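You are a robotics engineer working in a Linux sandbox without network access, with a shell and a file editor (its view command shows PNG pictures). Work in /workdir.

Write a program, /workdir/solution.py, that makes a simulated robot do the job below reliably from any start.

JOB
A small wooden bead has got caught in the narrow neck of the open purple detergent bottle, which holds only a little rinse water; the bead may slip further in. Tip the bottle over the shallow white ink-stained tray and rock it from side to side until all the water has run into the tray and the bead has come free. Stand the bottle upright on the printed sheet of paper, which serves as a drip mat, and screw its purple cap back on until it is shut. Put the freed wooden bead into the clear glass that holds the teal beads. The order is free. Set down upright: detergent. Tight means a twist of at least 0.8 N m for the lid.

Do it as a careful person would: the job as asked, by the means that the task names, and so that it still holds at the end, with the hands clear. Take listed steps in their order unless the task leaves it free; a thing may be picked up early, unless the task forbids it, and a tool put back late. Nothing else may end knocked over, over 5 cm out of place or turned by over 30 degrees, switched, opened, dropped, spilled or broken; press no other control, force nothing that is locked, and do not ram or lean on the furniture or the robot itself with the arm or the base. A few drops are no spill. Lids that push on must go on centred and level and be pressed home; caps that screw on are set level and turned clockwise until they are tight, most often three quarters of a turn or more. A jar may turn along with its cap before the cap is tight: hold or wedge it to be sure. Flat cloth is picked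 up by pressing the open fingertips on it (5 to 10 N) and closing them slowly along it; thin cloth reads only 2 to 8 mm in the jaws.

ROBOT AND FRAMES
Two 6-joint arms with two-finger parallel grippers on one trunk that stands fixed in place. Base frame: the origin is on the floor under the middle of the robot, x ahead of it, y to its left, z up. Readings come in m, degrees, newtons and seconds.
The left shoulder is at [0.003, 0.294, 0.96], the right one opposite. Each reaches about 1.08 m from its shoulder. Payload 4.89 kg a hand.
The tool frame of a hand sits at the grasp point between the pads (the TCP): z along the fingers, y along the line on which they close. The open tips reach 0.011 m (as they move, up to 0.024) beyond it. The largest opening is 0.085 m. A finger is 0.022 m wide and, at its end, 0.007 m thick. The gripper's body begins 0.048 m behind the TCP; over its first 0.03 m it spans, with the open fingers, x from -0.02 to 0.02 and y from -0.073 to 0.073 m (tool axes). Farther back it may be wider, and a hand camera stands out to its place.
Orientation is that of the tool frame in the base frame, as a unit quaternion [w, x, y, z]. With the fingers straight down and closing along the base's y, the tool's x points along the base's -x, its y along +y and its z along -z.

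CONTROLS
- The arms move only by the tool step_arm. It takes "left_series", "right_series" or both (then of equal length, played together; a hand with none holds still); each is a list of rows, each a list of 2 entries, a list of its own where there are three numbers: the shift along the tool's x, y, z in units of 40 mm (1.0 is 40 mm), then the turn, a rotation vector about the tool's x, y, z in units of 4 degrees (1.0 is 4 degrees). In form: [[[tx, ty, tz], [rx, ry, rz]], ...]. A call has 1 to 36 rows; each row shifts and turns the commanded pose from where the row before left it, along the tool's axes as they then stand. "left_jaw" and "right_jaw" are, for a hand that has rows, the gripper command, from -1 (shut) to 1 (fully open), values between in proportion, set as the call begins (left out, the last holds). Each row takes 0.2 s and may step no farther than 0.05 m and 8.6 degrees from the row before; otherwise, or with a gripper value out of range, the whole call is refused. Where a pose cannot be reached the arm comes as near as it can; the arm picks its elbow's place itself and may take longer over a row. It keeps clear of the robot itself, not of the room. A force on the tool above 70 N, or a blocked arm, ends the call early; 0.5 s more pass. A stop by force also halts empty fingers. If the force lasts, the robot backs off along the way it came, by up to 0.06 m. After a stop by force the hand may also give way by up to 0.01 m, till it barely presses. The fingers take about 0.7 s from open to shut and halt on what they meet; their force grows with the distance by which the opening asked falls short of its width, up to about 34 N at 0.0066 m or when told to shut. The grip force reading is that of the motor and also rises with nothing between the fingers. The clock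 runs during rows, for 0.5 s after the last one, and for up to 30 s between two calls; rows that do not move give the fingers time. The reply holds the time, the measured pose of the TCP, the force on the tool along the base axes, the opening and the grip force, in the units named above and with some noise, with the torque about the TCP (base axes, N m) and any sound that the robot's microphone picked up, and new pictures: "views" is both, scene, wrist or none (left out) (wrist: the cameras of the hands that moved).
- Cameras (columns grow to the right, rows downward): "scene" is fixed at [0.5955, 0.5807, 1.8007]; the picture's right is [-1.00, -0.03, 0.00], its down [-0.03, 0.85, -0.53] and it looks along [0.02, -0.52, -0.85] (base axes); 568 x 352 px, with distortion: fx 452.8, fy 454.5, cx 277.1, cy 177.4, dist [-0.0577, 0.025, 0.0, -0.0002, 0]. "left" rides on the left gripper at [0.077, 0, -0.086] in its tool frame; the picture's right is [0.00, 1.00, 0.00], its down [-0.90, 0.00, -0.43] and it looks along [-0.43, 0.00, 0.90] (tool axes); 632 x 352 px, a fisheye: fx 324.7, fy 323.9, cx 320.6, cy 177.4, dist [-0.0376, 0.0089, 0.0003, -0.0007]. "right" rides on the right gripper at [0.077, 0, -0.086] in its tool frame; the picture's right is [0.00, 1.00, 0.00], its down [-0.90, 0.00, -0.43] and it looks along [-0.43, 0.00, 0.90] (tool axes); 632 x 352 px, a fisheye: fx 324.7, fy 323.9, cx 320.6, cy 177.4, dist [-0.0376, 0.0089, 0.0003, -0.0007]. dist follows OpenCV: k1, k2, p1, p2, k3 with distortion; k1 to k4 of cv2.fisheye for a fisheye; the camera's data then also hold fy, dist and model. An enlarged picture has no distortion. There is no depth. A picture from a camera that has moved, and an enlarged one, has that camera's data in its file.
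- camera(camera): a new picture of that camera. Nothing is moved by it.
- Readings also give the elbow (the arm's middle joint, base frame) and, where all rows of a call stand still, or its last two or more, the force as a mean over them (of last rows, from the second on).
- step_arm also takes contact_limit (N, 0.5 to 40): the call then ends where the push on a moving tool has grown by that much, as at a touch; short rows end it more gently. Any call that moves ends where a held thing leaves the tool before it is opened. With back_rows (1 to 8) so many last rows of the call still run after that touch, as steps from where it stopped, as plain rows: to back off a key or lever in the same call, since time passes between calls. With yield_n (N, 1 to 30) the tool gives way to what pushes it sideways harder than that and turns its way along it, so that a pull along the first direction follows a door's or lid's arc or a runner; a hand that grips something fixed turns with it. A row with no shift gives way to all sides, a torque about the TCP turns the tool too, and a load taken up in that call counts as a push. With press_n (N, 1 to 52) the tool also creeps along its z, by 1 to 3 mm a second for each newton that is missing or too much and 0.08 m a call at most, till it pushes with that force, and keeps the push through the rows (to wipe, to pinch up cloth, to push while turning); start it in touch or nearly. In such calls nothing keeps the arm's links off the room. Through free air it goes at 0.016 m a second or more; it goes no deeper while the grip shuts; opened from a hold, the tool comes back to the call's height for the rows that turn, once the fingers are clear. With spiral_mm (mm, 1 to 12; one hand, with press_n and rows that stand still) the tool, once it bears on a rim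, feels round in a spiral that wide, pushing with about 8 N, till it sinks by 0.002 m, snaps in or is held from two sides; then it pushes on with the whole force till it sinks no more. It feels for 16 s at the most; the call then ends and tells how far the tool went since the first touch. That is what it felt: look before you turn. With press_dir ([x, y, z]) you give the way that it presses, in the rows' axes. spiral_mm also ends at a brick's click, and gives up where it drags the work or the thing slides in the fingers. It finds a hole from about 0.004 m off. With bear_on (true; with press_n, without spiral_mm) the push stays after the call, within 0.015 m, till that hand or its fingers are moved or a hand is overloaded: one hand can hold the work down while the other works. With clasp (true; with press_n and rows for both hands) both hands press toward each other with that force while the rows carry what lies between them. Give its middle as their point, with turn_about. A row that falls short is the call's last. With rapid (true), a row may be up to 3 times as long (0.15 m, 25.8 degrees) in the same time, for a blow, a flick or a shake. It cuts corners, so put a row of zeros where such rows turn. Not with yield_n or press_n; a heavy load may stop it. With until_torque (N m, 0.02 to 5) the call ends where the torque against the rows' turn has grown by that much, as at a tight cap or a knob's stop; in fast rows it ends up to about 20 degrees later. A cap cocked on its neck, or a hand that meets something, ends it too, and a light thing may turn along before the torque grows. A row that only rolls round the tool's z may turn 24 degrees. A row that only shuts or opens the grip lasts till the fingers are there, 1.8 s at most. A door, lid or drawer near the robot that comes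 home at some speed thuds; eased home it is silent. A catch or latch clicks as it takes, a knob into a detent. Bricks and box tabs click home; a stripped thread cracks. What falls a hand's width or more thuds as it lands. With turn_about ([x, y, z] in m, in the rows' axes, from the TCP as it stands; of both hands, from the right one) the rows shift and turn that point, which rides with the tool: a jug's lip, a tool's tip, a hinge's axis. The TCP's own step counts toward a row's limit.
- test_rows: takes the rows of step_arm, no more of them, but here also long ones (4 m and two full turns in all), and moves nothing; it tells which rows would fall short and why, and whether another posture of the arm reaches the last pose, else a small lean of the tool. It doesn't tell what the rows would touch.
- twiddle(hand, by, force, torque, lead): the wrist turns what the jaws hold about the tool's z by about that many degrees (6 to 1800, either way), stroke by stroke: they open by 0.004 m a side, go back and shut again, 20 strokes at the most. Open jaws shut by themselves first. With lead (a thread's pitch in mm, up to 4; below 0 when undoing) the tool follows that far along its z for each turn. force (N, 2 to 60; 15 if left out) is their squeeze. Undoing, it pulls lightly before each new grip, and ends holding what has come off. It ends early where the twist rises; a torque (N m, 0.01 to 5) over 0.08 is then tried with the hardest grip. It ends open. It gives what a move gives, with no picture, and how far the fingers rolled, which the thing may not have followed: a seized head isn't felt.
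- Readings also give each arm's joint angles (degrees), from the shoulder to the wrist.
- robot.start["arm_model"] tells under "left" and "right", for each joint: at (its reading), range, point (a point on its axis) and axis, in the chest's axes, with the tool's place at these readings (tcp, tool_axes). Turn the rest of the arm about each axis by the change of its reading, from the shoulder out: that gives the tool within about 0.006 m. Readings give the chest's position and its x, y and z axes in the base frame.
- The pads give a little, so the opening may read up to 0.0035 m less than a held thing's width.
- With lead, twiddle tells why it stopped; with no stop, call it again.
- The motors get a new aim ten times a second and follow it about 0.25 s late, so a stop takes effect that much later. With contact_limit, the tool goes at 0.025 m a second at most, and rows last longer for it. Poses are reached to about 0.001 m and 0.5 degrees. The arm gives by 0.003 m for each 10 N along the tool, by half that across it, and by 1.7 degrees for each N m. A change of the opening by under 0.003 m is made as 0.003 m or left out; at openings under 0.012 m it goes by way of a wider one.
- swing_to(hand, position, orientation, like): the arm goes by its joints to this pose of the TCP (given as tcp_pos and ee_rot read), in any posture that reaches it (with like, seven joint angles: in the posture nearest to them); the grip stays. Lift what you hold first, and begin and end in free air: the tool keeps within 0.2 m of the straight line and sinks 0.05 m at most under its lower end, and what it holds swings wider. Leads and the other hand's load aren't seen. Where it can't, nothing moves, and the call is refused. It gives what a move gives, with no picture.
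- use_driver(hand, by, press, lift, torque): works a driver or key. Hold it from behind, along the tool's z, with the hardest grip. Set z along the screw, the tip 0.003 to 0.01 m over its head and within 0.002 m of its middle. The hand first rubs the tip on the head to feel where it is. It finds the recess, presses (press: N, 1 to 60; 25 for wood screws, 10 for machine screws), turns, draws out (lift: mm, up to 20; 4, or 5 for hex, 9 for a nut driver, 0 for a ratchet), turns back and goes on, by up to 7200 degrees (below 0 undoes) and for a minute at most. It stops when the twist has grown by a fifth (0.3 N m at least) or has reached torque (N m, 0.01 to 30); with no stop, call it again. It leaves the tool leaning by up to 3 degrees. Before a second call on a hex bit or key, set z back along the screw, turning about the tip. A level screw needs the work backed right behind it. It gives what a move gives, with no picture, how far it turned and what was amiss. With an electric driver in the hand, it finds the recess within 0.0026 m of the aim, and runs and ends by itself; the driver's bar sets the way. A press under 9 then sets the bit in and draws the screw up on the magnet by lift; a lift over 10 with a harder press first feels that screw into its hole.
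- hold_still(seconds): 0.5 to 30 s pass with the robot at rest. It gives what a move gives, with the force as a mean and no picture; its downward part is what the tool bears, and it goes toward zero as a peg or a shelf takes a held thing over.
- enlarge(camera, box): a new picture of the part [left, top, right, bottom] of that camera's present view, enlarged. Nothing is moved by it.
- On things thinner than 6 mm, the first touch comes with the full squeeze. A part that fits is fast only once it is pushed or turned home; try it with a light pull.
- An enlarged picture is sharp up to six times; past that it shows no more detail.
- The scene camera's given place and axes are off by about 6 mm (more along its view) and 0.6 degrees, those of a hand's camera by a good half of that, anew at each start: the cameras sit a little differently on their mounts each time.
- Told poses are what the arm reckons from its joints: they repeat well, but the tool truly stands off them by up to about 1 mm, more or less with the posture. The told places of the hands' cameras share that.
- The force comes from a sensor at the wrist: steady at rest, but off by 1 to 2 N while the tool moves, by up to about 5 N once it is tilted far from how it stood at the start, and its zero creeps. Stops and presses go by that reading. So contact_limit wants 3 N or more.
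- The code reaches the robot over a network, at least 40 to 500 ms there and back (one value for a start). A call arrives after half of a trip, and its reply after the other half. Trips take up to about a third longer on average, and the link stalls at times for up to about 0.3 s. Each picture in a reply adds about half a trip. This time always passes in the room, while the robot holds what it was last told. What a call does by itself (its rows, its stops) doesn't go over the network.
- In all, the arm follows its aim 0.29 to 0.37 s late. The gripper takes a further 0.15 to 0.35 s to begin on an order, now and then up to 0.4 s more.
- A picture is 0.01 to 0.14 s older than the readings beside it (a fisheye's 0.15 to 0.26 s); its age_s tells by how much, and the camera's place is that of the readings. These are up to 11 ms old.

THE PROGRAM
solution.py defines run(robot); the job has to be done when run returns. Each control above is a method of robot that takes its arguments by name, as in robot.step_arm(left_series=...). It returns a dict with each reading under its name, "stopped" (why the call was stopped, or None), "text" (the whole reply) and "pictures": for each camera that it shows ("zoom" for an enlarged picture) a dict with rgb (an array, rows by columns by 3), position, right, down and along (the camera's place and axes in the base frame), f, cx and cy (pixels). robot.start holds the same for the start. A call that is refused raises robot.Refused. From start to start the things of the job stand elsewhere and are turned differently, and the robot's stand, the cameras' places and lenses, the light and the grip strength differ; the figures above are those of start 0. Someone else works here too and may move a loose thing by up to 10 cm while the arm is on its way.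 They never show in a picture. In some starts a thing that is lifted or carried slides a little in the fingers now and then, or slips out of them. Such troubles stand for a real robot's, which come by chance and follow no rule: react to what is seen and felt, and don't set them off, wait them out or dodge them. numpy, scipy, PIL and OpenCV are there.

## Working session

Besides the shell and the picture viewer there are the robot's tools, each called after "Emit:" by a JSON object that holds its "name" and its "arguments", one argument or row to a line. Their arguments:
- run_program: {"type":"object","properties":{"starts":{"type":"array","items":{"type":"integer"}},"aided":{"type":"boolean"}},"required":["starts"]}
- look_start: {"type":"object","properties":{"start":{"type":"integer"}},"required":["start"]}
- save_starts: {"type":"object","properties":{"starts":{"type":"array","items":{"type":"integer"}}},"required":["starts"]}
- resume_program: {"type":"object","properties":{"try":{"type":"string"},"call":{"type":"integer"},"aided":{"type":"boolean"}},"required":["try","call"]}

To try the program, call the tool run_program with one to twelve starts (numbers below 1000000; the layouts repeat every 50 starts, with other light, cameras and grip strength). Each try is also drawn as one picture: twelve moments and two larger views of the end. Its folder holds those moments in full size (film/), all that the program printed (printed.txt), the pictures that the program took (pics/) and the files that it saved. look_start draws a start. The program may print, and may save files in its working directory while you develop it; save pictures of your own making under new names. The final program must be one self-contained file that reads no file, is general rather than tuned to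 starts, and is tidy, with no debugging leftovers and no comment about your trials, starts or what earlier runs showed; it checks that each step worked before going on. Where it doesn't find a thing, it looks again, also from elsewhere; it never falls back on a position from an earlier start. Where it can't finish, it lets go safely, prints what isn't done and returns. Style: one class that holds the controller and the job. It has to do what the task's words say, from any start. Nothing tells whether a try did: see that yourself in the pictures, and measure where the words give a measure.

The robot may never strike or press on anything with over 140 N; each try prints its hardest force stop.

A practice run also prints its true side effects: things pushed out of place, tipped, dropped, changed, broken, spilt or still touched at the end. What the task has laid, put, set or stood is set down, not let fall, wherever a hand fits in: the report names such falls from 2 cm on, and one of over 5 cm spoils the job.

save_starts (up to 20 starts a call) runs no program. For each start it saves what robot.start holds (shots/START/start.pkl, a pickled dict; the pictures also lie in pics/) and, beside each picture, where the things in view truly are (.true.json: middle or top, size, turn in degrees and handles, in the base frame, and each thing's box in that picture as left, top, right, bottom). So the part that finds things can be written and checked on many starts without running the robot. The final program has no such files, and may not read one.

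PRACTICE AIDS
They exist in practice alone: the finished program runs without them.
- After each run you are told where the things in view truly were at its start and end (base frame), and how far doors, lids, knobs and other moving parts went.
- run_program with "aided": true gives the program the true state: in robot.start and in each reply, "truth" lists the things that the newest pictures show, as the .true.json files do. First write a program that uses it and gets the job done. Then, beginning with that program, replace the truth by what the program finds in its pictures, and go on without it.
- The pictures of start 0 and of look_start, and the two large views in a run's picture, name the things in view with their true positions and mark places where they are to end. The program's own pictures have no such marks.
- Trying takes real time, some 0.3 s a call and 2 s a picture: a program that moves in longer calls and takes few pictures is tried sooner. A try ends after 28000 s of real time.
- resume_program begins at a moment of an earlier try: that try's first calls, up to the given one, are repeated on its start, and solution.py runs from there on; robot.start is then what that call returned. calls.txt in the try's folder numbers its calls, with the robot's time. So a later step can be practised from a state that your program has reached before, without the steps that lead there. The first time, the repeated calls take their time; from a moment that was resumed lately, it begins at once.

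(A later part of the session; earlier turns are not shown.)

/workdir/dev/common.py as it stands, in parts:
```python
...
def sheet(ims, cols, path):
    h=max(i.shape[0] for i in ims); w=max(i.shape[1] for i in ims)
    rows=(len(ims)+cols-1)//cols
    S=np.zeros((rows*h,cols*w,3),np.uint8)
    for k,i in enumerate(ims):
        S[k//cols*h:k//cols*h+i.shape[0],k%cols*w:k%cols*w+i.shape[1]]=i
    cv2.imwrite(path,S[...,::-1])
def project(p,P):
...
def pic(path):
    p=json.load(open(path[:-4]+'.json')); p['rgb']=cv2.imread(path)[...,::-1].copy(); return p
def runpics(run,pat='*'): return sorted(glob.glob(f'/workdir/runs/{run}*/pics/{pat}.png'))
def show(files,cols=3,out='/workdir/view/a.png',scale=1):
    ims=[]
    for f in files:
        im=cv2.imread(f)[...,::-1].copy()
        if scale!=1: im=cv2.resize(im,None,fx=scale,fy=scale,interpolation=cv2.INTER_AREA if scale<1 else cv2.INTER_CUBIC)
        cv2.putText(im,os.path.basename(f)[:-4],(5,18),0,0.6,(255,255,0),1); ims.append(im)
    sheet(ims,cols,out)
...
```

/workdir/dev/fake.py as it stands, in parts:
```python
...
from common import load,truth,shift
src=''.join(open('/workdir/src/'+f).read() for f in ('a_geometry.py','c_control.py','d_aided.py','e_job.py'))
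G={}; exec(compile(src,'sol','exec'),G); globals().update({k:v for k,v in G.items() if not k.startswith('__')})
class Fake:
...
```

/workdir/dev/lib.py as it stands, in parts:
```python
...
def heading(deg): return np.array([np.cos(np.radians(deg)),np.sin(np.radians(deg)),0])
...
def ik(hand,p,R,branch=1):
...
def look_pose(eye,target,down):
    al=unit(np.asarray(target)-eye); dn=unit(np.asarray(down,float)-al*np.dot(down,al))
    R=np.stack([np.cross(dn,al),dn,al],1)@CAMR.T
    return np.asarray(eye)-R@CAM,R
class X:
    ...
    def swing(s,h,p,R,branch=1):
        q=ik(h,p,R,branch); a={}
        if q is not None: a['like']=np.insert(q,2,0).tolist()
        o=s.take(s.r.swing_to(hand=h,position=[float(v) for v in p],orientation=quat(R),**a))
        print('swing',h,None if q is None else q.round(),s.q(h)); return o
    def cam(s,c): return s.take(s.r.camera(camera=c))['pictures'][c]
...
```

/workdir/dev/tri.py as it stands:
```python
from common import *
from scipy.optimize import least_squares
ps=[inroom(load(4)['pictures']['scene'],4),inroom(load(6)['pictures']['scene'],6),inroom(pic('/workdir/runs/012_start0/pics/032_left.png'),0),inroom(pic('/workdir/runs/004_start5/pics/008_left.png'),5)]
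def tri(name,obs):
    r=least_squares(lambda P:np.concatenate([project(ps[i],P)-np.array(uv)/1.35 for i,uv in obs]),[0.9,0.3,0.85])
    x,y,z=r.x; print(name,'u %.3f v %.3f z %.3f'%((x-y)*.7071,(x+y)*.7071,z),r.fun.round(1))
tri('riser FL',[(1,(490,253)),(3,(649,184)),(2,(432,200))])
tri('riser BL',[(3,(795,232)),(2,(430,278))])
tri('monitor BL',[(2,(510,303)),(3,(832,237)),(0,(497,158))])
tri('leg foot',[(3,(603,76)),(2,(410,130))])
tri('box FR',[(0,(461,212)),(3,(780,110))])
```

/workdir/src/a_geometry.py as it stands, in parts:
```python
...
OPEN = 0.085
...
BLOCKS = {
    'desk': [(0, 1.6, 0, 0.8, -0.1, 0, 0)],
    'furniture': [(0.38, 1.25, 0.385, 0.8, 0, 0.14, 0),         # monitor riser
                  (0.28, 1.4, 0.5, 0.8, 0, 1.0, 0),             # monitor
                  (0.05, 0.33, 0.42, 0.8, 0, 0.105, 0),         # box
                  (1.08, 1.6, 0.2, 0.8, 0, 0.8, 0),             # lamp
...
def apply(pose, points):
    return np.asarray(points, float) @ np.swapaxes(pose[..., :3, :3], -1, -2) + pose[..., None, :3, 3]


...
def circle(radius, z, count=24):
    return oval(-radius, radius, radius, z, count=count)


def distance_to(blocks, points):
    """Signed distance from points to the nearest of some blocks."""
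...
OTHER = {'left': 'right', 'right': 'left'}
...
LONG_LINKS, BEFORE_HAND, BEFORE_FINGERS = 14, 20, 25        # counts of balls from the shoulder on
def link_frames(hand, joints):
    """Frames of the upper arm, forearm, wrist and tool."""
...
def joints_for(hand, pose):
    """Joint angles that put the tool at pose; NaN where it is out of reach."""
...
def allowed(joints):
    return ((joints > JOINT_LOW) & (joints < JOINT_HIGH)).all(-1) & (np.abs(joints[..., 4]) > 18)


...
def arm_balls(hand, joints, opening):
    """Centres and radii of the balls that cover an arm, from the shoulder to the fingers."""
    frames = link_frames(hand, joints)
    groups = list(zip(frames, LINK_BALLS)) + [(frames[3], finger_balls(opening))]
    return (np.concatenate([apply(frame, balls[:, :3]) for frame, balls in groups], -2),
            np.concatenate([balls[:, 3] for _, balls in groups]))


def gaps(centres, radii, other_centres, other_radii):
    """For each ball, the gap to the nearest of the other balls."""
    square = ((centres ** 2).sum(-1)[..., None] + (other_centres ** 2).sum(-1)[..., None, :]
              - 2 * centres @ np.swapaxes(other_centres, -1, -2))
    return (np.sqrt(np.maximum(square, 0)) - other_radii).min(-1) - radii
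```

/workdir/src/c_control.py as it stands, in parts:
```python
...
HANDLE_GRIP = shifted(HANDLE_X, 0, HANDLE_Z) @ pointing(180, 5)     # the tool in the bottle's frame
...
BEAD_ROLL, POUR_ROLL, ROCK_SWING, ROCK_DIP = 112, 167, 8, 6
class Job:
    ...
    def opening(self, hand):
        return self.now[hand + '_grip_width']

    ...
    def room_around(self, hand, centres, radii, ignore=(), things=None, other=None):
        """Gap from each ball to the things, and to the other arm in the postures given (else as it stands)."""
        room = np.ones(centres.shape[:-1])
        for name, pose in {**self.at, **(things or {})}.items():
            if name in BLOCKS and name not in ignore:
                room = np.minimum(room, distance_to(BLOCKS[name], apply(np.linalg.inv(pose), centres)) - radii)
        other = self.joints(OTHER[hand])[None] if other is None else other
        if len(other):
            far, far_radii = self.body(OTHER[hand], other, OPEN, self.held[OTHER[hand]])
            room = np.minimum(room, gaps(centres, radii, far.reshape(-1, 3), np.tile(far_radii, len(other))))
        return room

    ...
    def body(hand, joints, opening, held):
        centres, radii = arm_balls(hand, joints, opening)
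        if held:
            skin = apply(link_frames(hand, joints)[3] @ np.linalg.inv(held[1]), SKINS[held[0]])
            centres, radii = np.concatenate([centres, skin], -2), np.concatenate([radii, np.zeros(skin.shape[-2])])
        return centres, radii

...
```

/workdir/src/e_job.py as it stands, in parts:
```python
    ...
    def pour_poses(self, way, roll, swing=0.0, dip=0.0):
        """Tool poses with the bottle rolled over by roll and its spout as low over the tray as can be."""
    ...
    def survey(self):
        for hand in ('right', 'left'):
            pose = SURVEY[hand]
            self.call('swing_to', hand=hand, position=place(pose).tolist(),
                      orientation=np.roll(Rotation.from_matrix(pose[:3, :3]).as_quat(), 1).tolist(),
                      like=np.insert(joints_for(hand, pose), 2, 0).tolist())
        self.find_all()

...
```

```bash
cd /workdir/src; python3 - <<'E'
s=open('c_control.py').read()
s=s.replace("""            far, far_radii = self.body(OTHER[hand], other, OPEN, self.held[OTHER[hand]])
""","""            held = self.held[OTHER[hand]]
            far, far_radii = self.body(OTHER[hand], other, OPEN, held if held and held[0] not in ignore else None)
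""")
open('c_control.py','w').write(s)
E
cd /workdir/dev; timeout 570 python3 fake.py 0 40
```

```text
0 FAIL RuntimeError("no way to bring the bottle's handle into reach") take_handle/turn_bottle/g/plan_turn cpu 2.3 simt 1 calls 1 []
1 FAIL RuntimeError('no free place to cap the bottle') stand_for_capping cpu 2.0 simt 131 calls 33 ['turn 161->-149 0.01', 'pour 80 -1 0.000']
2 FAIL RuntimeError('no free place to cap the bottle') stand_for_capping cpu 2.6 simt 148 calls 35 ['turn -42->-165 0.03', 'pour 60 -1 0.000']
3 FAIL RuntimeError('no free place to cap the bottle') stand_for_capping cpu 2.8 simt 146 calls 35 ['turn -26->-135 0.01', 'pour 40 1 0.035']
4 FAIL RuntimeError('no free place to cap the bottle') stand_for_capping cpu 2.7 simt 135 calls 33 ['turn 152->-165 0.03', 'pour 70 -1 0.000']
5 FAIL RuntimeError('no free place to cap the bottle') stand_for_capping cpu 1.4 simt 103 calls 22 ['pour 50 -1 0.000']
6 FAIL RuntimeError('no free place to cap the bottle') stand_for_capping cpu 2.3 simt 145 calls 35 ['turn 143->-165 0.06', 'pour 70 -1 0.000']
7 FAIL RuntimeError('no room to tip the bottle over the tray') pour/g/plan_pour cpu 0.9 simt 58 calls 19 ['turn 45->180 0.06']
8 FAIL RuntimeError('no room to tip the bottle over the tray') pour/g/plan_pour cpu 0.4 simt 18 calls 7 []
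9 FAIL RuntimeError('no free place to cap the bottle') stand_for_capping cpu 3.4 simt 139 calls 34 ['turn 172->-165 0.02', 'pour 10 1 0.000']
10 FAIL RuntimeError('no free place to cap the bottle') stand_for_capping cpu 2.5 simt 141 calls 34 ['turn -108->-135 0.06', 'pour 30 1 0.015']
11 FAIL RuntimeError('no free place to cap the bottle') stand_for_capping cpu 3.0 simt 141 calls 33 ['turn 121->-165 0.03', 'pour 80 -1 0.000']
12 FAIL RuntimeError('no room to tip the bottle over the tray') pour/g/plan_pour cpu 0.6 simt 56 calls 19 ['turn 74->-165 0.01']
13 FAIL RuntimeError('no free place to cap the bottle') stand_for_capping cpu 2.9 simt 156 calls 35 ['turn 33->-135 0.36', 'pour 0 1 0.015']
14 FAIL RuntimeError('no free place to cap the bottle') stand_for_capping cpu 3.6 simt 149 calls 35 ['turn 153->-165 0.00', 'pour 30 1 0.000']
15 FAIL RuntimeError('no free place to cap the bottle') stand_for_capping cpu 2.5 simt 146 calls 34 ['turn 49->180 0.02', 'pour 30 1 0.015']
16 FAIL RuntimeError('no free place to cap the bottle') stand_for_capping cpu 2.7 simt 144 calls 34 ['turn 110->-165 0.08', 'pour 50 1 0.015']
17 FAIL RuntimeError('no free place to cap the bottle') stand_for_capping cpu 2.5 simt 111 calls 23 ['pour 20 1 0.070']
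18 FAIL RuntimeError('no room to tip the bottle over the tray') pour/g/plan_pour cpu 0.6 simt 18 calls 7 []
19 FAIL RuntimeError("no way to bring the bottle's handle into reach") take_handle/turn_bottle/g/plan_turn cpu 0.4 simt 1 calls 1 []
20 FAIL RuntimeError("no way to bring the bottle's handle into reach") take_handle/turn_bottle/g/plan_turn cpu 2.1 simt 1 calls 1 []
21 FAIL RuntimeError('no room to tip the bottle over the tray') pour/g/plan_pour cpu 0.9 simt 56 calls 18 ['turn -97->-165 0.04']
22 FAIL RuntimeError('no free place to cap the bottle') stand_for_capping cpu 2.4 simt 112 calls 23 ['pour 70 -1 0.000']
23 FAIL RuntimeError("no way to bring the bottle's handle into reach") take_handle/turn_bottle/g/plan_turn cpu 2.0 simt 1 calls 1 []
24 FAIL RuntimeError('no free place to cap the bottle') stand_for_capping cpu 3.7 simt 144 calls 34 ['turn -58->-149 0.09', 'pour 70 -1 0.000']
25 FAIL RuntimeError('no free place to cap the bottle') stand_for_capping cpu 4.0 simt 143 calls 34 ['turn 26->-105 0.18', 'pour 90 -1 0.000']
26 FAIL RuntimeError('no free place to cap the bottle') stand_for_capping cpu 2.4 simt 149 calls 35 ['turn -14->-149 0.01', 'pour 30 1 0.015']
27 FAIL RuntimeError('no free place to cap the bottle') stand_for_capping cpu 3.5 simt 147 calls 34 ['turn -72->-149 0.06', 'pour 50 -1 0.070']
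28 FAIL RuntimeError('no free place to cap the bottle') stand_for_capping cpu 2.6 simt 106 calls 22 ['pour 80 -1 0.000']
29 FAIL RuntimeError("no way to bring the bottle's handle into reach") take_handle/turn_bottle/g/plan_turn cpu 2.2 simt 1 calls 1 []
30 FAIL RuntimeError('no free place to cap the bottle') stand_for_capping cpu 2.7 simt 137 calls 33 ['turn 149->-165 0.02', 'pour 40 1 0.035']
31 FAIL RuntimeError('no free place to cap the bottle') stand_for_capping cpu 2.9 simt 142 calls 34 ['turn -92->-149 0.05', 'pour 10 1 0.015']
32 FAIL RuntimeError('no free place to cap the bottle') stand_for_capping cpu 3.4 simt 140 calls 34 ['turn -90->-135 0.08', 'pour 50 -1 0.000']
33 FAIL RuntimeError('no free place to cap the bottle') stand_for_capping cpu 4.5 simt 147 calls 34 ['turn 17->-120 0.27', 'pour 70 -1 0.070']
34 FAIL RuntimeError('no free place to cap the bottle') stand_for_capping cpu 3.4 simt 103 calls 22 ['pour 60 -1 0.000']
35 FAIL RuntimeError('no free place to cap the bottle') stand_for_capping cpu 3.0 simt 143 calls 33 ['turn -58->-135 0.03', 'pour 10 1 0.035']
36 FAIL RuntimeError('no room to tip the bottle over the tray') pour/g/plan_pour cpu 0.5 simt 18 calls 7 []
37 FAIL RuntimeError('no room to tip the bottle over the tray') pour/g/plan_pour cpu 1.1 simt 59 calls 20 ['turn 23->-165 0.18']
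38 FAIL RuntimeError('no free place to cap the bottle') stand_for_capping cpu 2.4 simt 140 calls 34 ['turn 158->-165 0.02', 'pour 60 1 0.015']
39 FAIL RuntimeError("no way to bring the bottle's handle into reach") take_handle/turn_bottle/g/plan_turn cpu 2.5 simt 1 calls 1 []
```

```bash
cd /workdir/dev; cat > dbg.py <<'E'
from fake import *
import cv2
def why(j,hand,poses,opening=None,held=None,other=None,things=None,skip=()):
    q=joints_for(hand,poses); 
    if not allowed(q).all(): return 'joints '+str(q[~allowed(q)][0].round())
    held=held or j.held[hand]
    c,r=j.body(hand,q,j.opening(hand) if opening is None else opening,held); out=[]
    for name,P in {**j.at,**(things or {})}.items():
        if name in BLOCKS and name not in skip:
            d=distance_to(BLOCKS[name],apply(np.linalg.inv(P),c))-r
            if name=='desk': d[:,32:]=1
            i=np.unravel_index(d.argmin(),d.shape); out.append((round(float(d.min()),3),name,int(i[0]),int(i[1])))
    d=gaps(c[:,BEFORE_HAND:],r[BEFORE_HAND:],c[:,:LONG_LINKS],r[:LONG_LINKS])+.015; out.append((round(float(d.min()),3),'self'))
    if other is not None:
        f,fr=j.body(OTHER[hand],other,OPEN,None); d=gaps(c,r,f.reshape(-1,3),np.tile(fr,len(other))); i=np.unravel_index(d.argmin(),d.shape); out.append((round(float(d.min()),3),'other',int(i[0]),int(i[1])))
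    return sorted(out)[:2]
def topview(j,extra=(),scale=450):
    im=np.full((int(.75*scale),int(1.2*scale),3),255,np.uint8); inv=np.linalg.inv(j.at['desk'])
    def px(P): L=apply(inv,P); return np.stack([(L[...,0]+.05)*scale,(.6-L[...,1])*scale],-1).astype(np.int32)
    for name,P in j.at.items():
        if name in BLOCKS and name!='robot':
            for b in BLOCKS[name]:
                cv2.polylines(im,[px(apply(P,[(b[0],b[2],0),(b[1],b[2],0),(b[1],b[3],0),(b[0],b[3],0)]))],True,{'tray':(0,0,255),'glass':(0,160,160),'bottle':(160,0,160),'cap':(160,0,160)}.get(name,(0,0,0)))
    for pts,col in extra:
        for p in px(pts).reshape(-1,2): cv2.circle(im,tuple(int(v) for v in p),1,col,-1)
    return im
def job(n):
    f=Fake(n); j=Job(f); j.survey(); return f,j
E
cat > t2.py <<'E'
from dbg import *
from common import sheet
ims=[]
for n in (7,8,12,18,21,36,37,29,17,27,33,3):
    f,j=job(n); im=topview(j); cv2.putText(im,str(n),(5,20),0,.7,(0,0,0)); ims.append(im)
sheet(ims,3,'/workdir/view/a.png')
f,j=job(18); j.held['right']=('bottle',HANDLE_GRIP); del j.at['bottle']
for h in range(-40,120,10):
    for s in (-1,1):
        print(h,s,why(j,'right',j.pour_poses((h,s,0),np.linspace(0,POUR_ROLL,22))))
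E
python3 t2.py
```

```text
-40 -1 joints [  59.   nan   nan   nan -170.  150.]
-40 1 joints [  59.   nan   nan   nan -170.  150.]
-30 -1 joints [  59.   84.    9.  -74. -175.   76.]
-30 1 joints [  59.   84.    9.  -74. -175.   76.]
-20 -1 joints [  58.   54.   60.    0. -167.   23.]
-20 1 joints [  58.   54.   60.    0. -167.   23.]
-10 -1 joints [  57.   44.   77.   19. -156.   12.]
-10 1 joints [  57.   44.   77.   19. -156.   12.]
0 -1 joints [  54.   43.   84.   29. -142.  174.]
0 1 [(0.005, 'cap', 13, 99), (0.007, 'self')]
10 -1 [(-0.036, 'glass', 13, 26), (0.016, 'tray', 15, 123)]
10 1 [(-0.007, 'cap', 12, 87), (0.016, 'tray', 15, 129)]
20 -1 [(-0.027, 'glass', 10, 67), (0.016, 'tray', 14, 123)]
20 1 [(-0.016, 'cap', 12, 88), (0.016, 'tray', 14, 129)]
30 -1 [(-0.037, 'glass', 10, 68), (0.016, 'tray', 14, 123)]
30 1 [(-0.013, 'cap', 12, 89), (0.016, 'tray', 18, 128)]
40 -1 [(-0.034, 'glass', 6, 37), (0.016, 'tray', 14, 123)]
40 1 [(-0.005, 'cap', 5, 43), (0.016, 'tray', 21, 128)]
50 -1 [(-0.03, 'glass', 10, 70), (0.016, 'tray', 16, 123)]
50 1 [(-0.006, 'cap', 12, 28), (0.016, 'tray', 15, 129)]
60 -1 [(-0.026, 'glass', 13, 85), (0.016, 'tray', 18, 124)]
60 1 [(-0.014, 'cap', 12, 29), (0.016, 'tray', 16, 129)]
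70 -1 [(-0.018, 'glass', 12, 86), (0.016, 'tray', 16, 123)]
70 1 joints [  15.   34.  102.   37.  -36. -174.]
80 -1 [(0.001, 'glass', 14, 86), (0.016, 'tray', 16, 123)]
80 1 joints [  13.   39.   93.   29.  -24. -179.]
90 -1 joints [ 10.  41.  85.   8. -11. -27.]
90 1 joints [ 10.  41.  85.   8. -11. -27.]
100 -1 joints [  9.  61.  61. -65.  -5. -98.]
100 1 joints [  9.  61.  61. -65.  -5. -98.]
110 -1 joints [  10.   68.   60.  245.  -11. -154.]
110 1 joints [  10.   68.   60.  245.  -11. -154.]
```

View /workdir/view/a.png

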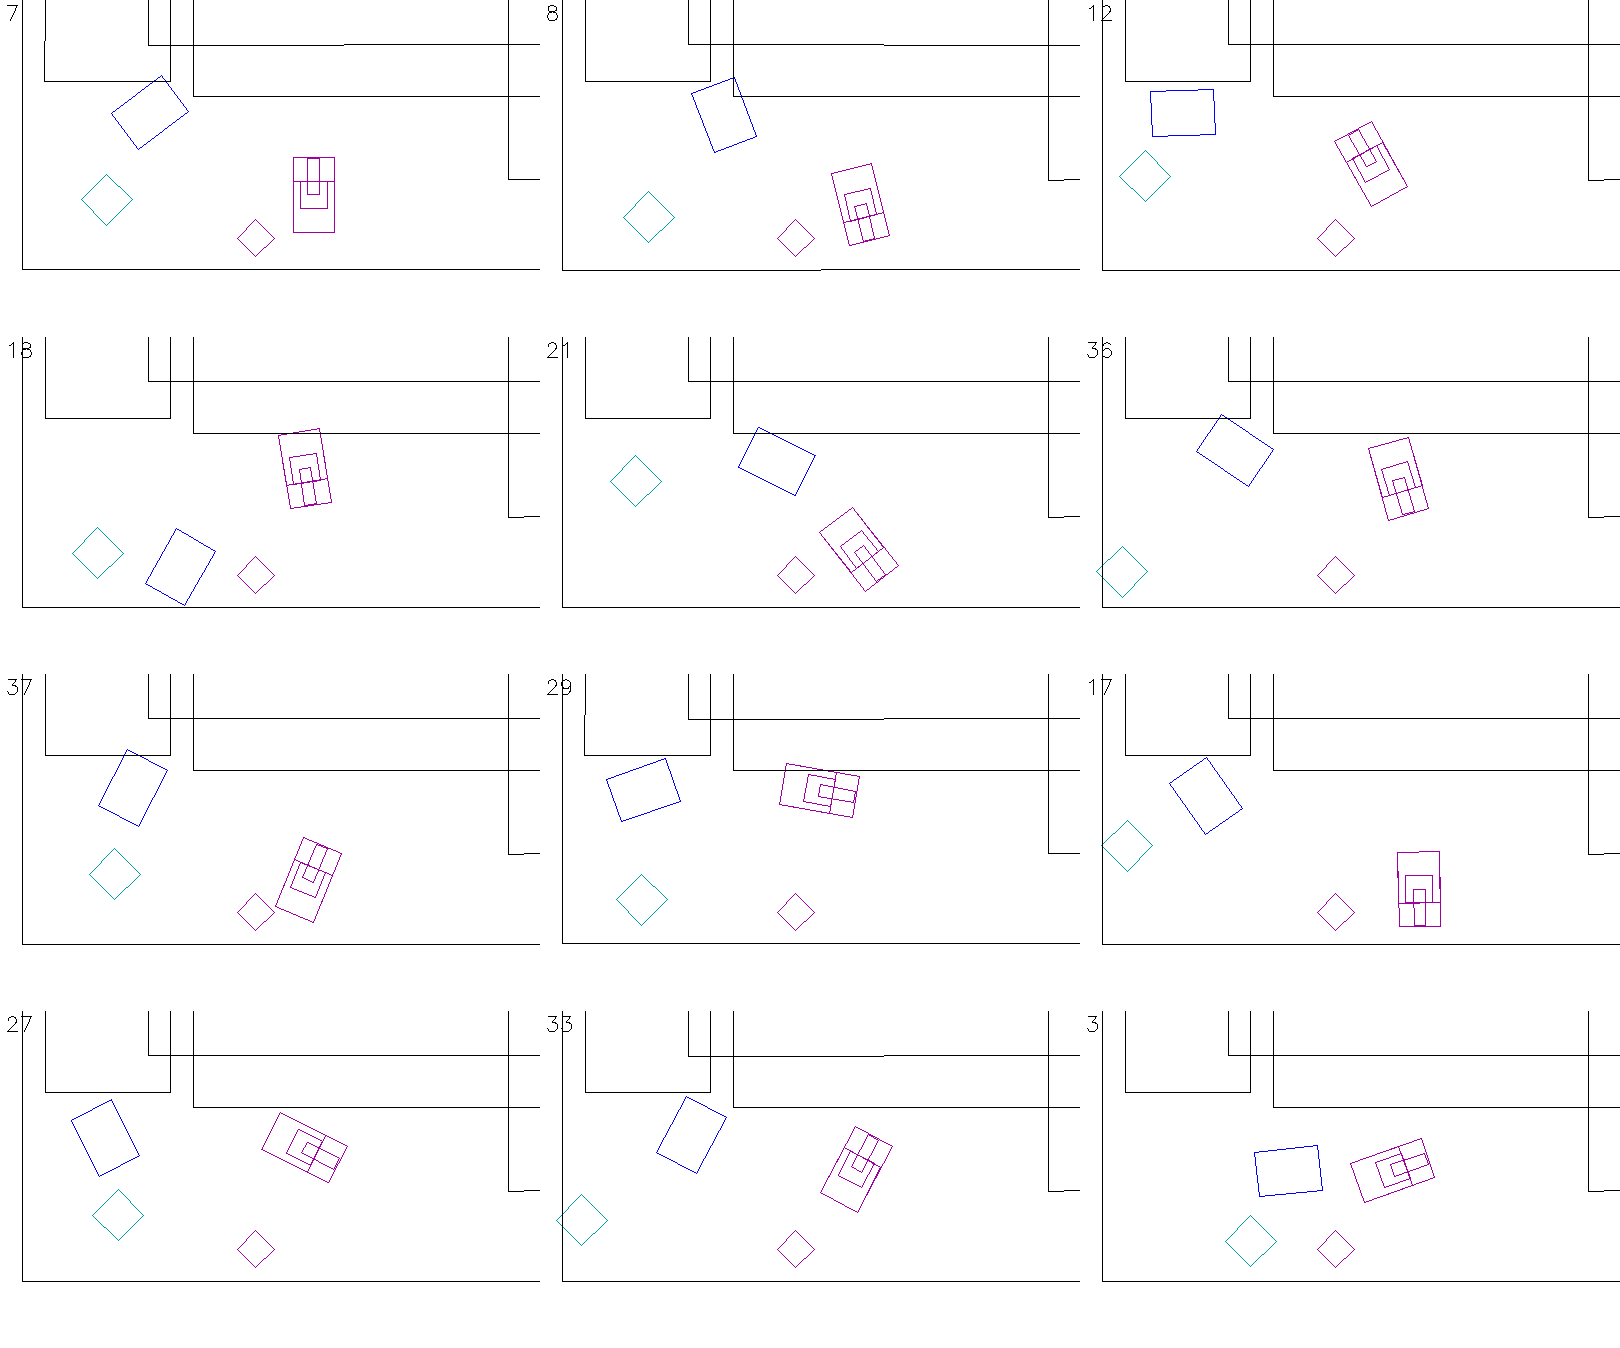

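```bash
cd /workdir/dev; cat > e11.py <<'E'
def run(robot):
    x=X(robot); x.n=60
    def D(a,b,h):
        u,v=a-0.018,b+0.4; return np.array([(u+v)*.7071,(v-u)*.7071,0.74+h])
    for eye,tg in [((0.2,0.15,0.42),(0.25,0.45,0.05)),((0.36,0.36,0.45),(0.36,0.45,0.05)),((0.05,0.3,0.35),(0.3,0.45,0.08)),((0.42,0.12,0.3),(0.35,0.45,0.08)),((0.55,0.25,0.5),(0.6,0.45,0.1))]:
        e,t=D(*eye),D(*tg)
        p,R=look_pose(e,t,heading(45)+[0,0,0.3])
        q=ik('left',p,R); print(q)
        if q is None: continue
        try: x.swing('left',p,R); x.cam('left')
        except robot.Refused as r: print('refused')
E
cat lib.py e11.py > ../solution.py; python3 tri.py
```

```text
riser FL u 0.381 v 0.796 z 0.872 [ 1.5  1.5  0.2  1.4  0.9 -1.8]
riser BL u 0.366 v 1.006 z 0.878 [-6.2 -7.2  2.7 11.3]
monitor BL u 0.288 v 0.919 z 0.928 [-1.   1.9  0.5 -0.6 -2.6  2.5]
leg foot u 0.405 v 0.805 z 0.757 [  5.8   6.    0.3 -10.2]
box FR u 0.283 v 0.859 z 0.836 [  7.  -15.5  -3.4  -2.7]
```

Emit:
{"name": "run_program", "arguments": {
  "starts": [15]
}}

```text
start 15: the program ran to its end; ended at 8 s after 8 calls; force stops 0; side effects: none; picture: runs/014_start15/film.png
truly, at the start (base frame, m): laundry detergent middle [0.829, -0.116, 0.881], turned 49.0 degrees; mixing tray middle [0.673, 0.222, 0.748], turned 174.0 degrees; paper sheet middle [1.011, -0.212, 0.74], its own corners [[0.835, -0.222, 0.74], [0.977, -0.385, 0.74], [1.187, -0.202, 0.74], [1.046, -0.039, 0.74]], 100% lying open; wooden bead middle [0.822, -0.124, 0.99], turned -41.0 degrees; bead jar middle [0.441, 0.189, 0.786], turned 49.0 degrees
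truly, at the end (base frame, m): laundry detergent middle [0.829, -0.116, 0.881], turned 49.0 degrees; mixing tray middle [0.673, 0.222, 0.748], turned 174.0 degrees; paper sheet middle [1.011, -0.212, 0.74], its own corners [[0.835, -0.222, 0.74], [0.977, -0.385, 0.74], [1.187, -0.202, 0.74], [1.046, -0.039, 0.74]], 100% lying open; wooden bead middle [0.822, -0.124, 0.99], turned -41.0 degrees; bead jar middle [0.441, 0.189, 0.786], turned 49.0 degrees; lid middle [0.686, -0.021, 0.76], turned -45.0 degrees
[ -1.68496596  -1.50619206 103.38719466 116.0813686   94.35349196
  41.64011168]
swing left [ -2.  -2. 103. 116.  94.  42.] [ -1.8  -1.6 103.4 116.1  94.1  41.6]
[-6.29858823 46.12711634 30.90561939 66.96338889 82.0258078  37.99801257]
swing left [-6. 46. 31. 67. 82. 38.] [-6.2 45.9 31.3 67.3 82.1 38. ]
[-36.20042468   2.39218995 113.57180897 119.18902058  52.12233868
  -1.65616915]
  text: ['the left wrist leant on something, up to 19 N', 'stops so far: 1', 'stopped (left hand): the arm was blocked; the commanded pose']
swing left [-36.   2. 114. 119.  52.  -2.] [-6.8 44.9 33.2 68.4 81.3 37. ]
[ 20.42517144  32.18940263  74.28206307 107.01787283 122.67763953
  65.65222822]
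  text: ['the left wrist leant on something, up to 9 N', 'stops so far: 1']
swing left [ 20.  32.  74. 107. 123.  66.] [ 20.4  32.2  74.3 107.  122.6  65.8]
None
```

```bash
cd /workdir/dev; cat ../runs/014_start15/calls.txt | cut -c1-300; python3 -c "
from common import *
import glob
f=runpics('014'); print(f); show([x for x in f if 'left' in x and '000' not in x],2,scale=1.4)"
```

```text
1 1.6 s swing_to
2 1.8 s camera
3 4.2 s swing_to
4 4.4 s camera
5 5.6 s swing_to
6 5.7 s camera
7 7.6 s swing_to
8 7.7 s camera
['/workdir/runs/014_start15/pics/000_left.png', '/workdir/runs/014_start15/pics/000_right.png', '/workdir/runs/014_start15/pics/000_scene.png', '/workdir/runs/014_start15/pics/002_left.png', '/workdir/runs/014_start15/pics/004_left.png', '/workdir/runs/014_start15/pics/007_left.png', '/workdir/runs/014_start15/pics/009_left.png']
```

View /workdir/view/a.png

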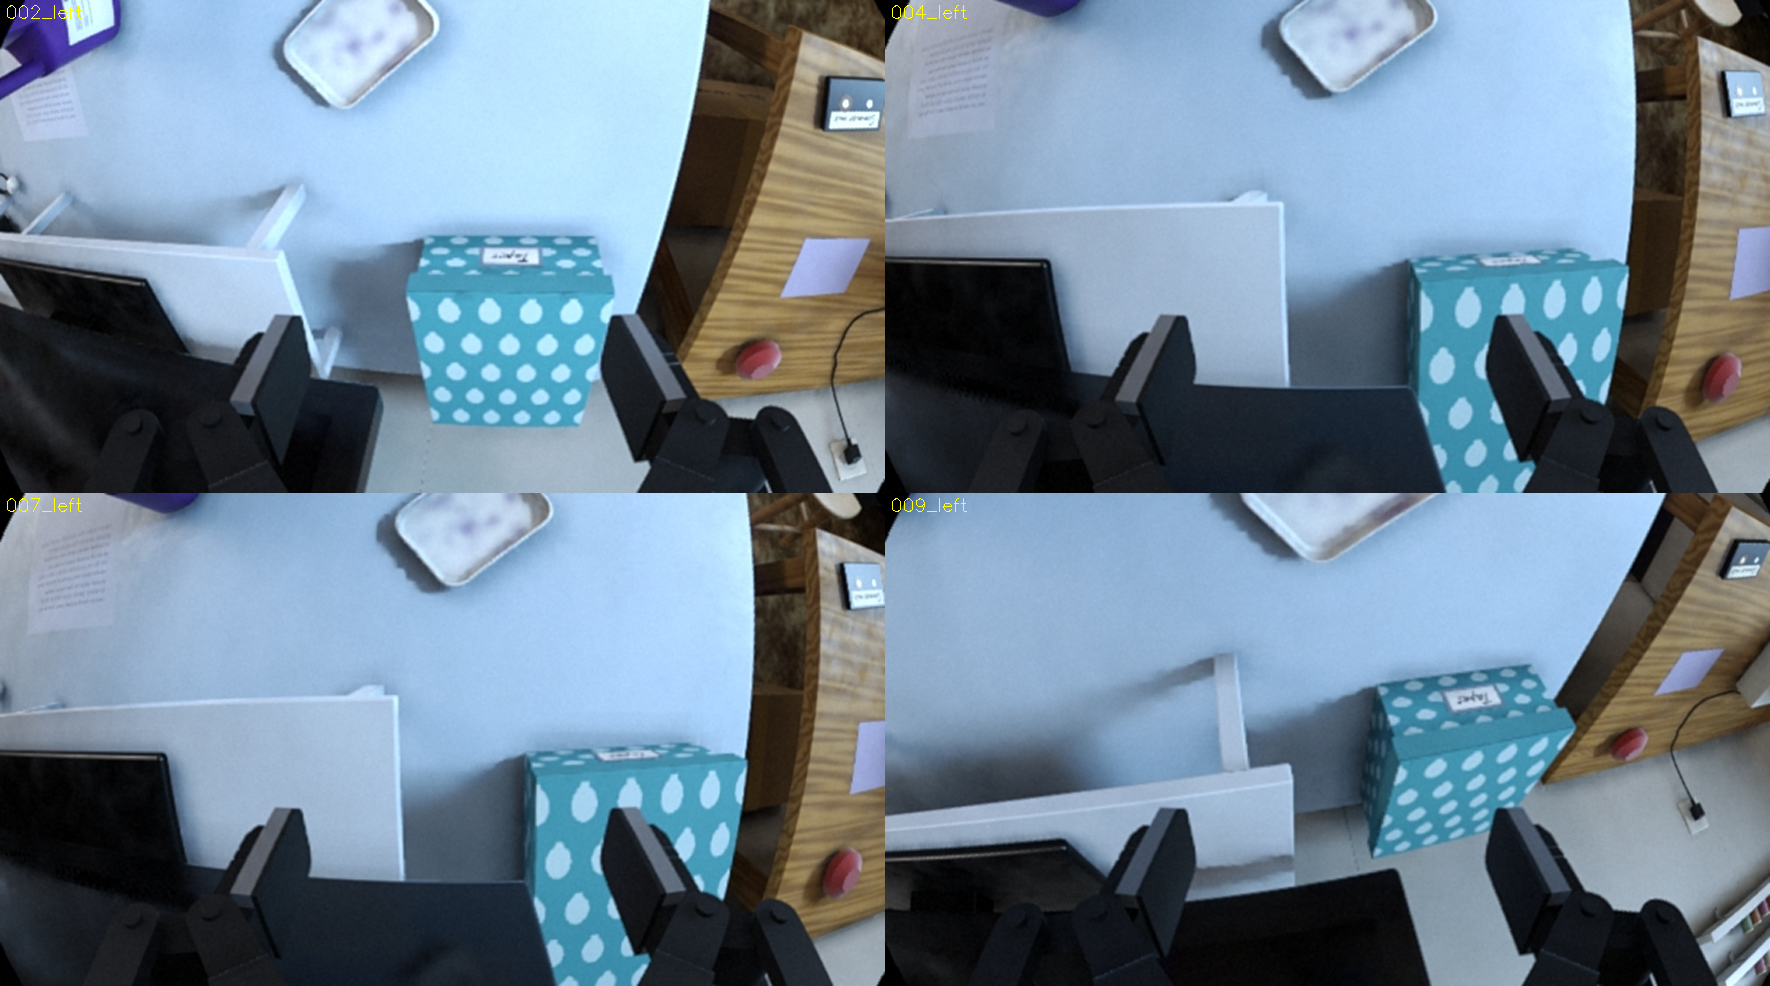

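View /workdir/runs/014_start15/film.png

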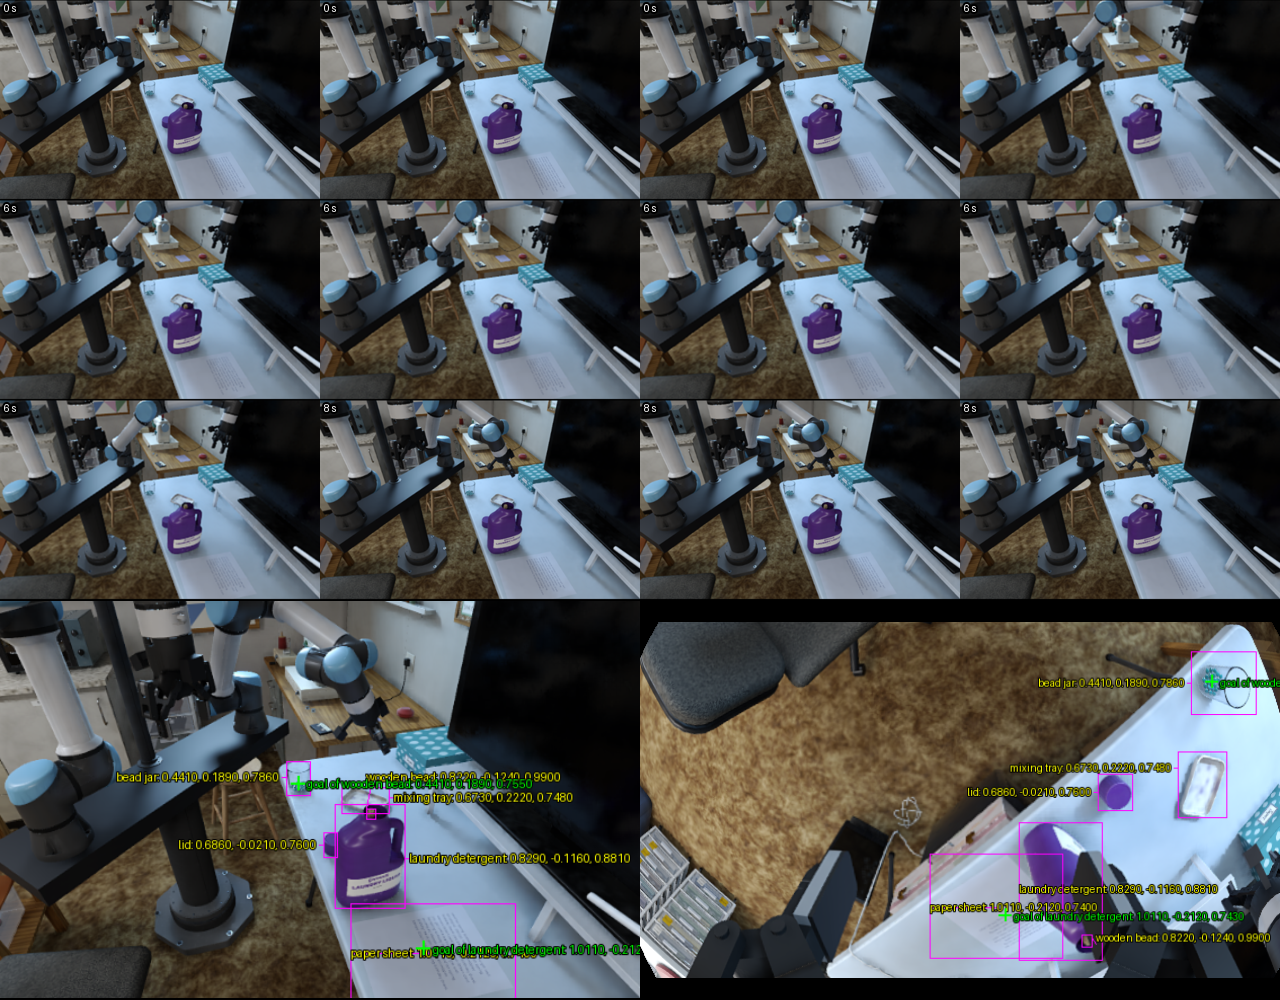

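```bash
cd /workdir/dev; cat > t2.py <<'E'
from dbg import *
from common import *
from scipy.optimize import least_squares
f,j=job(15)
for q in ([-6.2,45.9,31.3,67.3,82.1,38.],[-6.8,44.9,33.2,68.4,81.3,37.]):
    T=link_frames('left',np.array([q]))[3]; print(why(j,'left',T), apply(np.linalg.inv(j.at['desk']),arm_balls('left',np.array(q),.085)[0])[[17,18,19]].round(3))
ps=[pic(f'/workdir/runs/014_start15/pics/{n}_left.png') for n in ('002','004','007','009')]
off=[(0,0),(885,0),(0,493),(885,493)]
def tri(name,obs):
    r=least_squares(lambda P:np.concatenate([project(ps[i],P)-(np.array(uv)-off[i]+.5)/1.4+.5 for i,uv in obs]),[0.8,0.4,0.8])
    print(name,apply(np.linalg.inv(j.at['desk']),r.x[None]).round(3),r.fun.round(1))
tri('riser FL top',[(0,(284,258)),(1,(1283,204)),(2,(397,698)),(3,(1292,777))])
tri('leg foot L',[(0,(304,186)),(1,(1265,192)),(2,(382,686)),(3,(1237,654))])
tri('box lid FR top',[(0,(408,293)),(1,(1421,282)),(2,(537,775)),(3,(1401,760))])
tri('box lid FL top',[(0,(613,293)),(1,(1628,266)),(2,(746,757)),(3,(1575,724))])
tri('box foot FR',[(0,(423,238)),(1,(1408,260)),(2,(525,753)),(3,(1378,684))])
tri('box foot FL',[(0,(599,238)),(3,(1530,666))])
tri('monitor BL',[(0,(380,387)),(1,(1412,390)),(2,(526,883)),(3,(1398,870))])
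tri('monitor foot FL',[(0,(146,280)),(1,(1051,260)),(2,(164,754)),(3,(1066,842))])
E
python3 t2.py
```

```text
[(-0.024, 'furniture', 0, 18), (0.08, 'robot', 0, 0)] [[0.323 0.422 0.596]
 [0.36  0.472 0.603]
 [0.36  0.461 0.554]]
[(-0.027, 'furniture', 0, 18), (0.08, 'robot', 0, 0)] [[0.316 0.425 0.595]
 [0.352 0.475 0.603]
 [0.353 0.464 0.554]]
riser FL top [[0.397 0.399 0.137]] [-2.   0.1  0.2  0.4  0.5  0.3  0.5 -0.8]
leg foot L [[0.429 0.403 0.003]] [-0.7 -0.2  1.4 -0.2  1.4  0.2 -1.9  0.6]
box lid FR top [[0.291 0.468 0.099]] [-0.3 -1.4  0.3 -0.1  0.2  0.7 -0.1  0.7]
box lid FL top [[0.084 0.456 0.099]] [ 0.6 -0.9 -0.5 -0.9 -0.5  1.1  0.6  1.1]
box foot FR [[0.287 0.472 0.003]] [ 2.1 -0.7 -0.3 -1.  -0.2 -0.  -1.1  1.8]
box foot FL [[ 0.082  0.472 -0.008]] [-0.4  0.8  0.4 -0.9]
monitor BL [[0.309 0.518 0.186]] [-0.8  0.2  0.3 -0.3  0.4  0.5 -0.4 -0.5]
monitor foot FL [[0.592 0.437 0.149]] [ 0.6  0.5 -1.3 -0.1  1.9 -0.2 -0.8  0.4]
```

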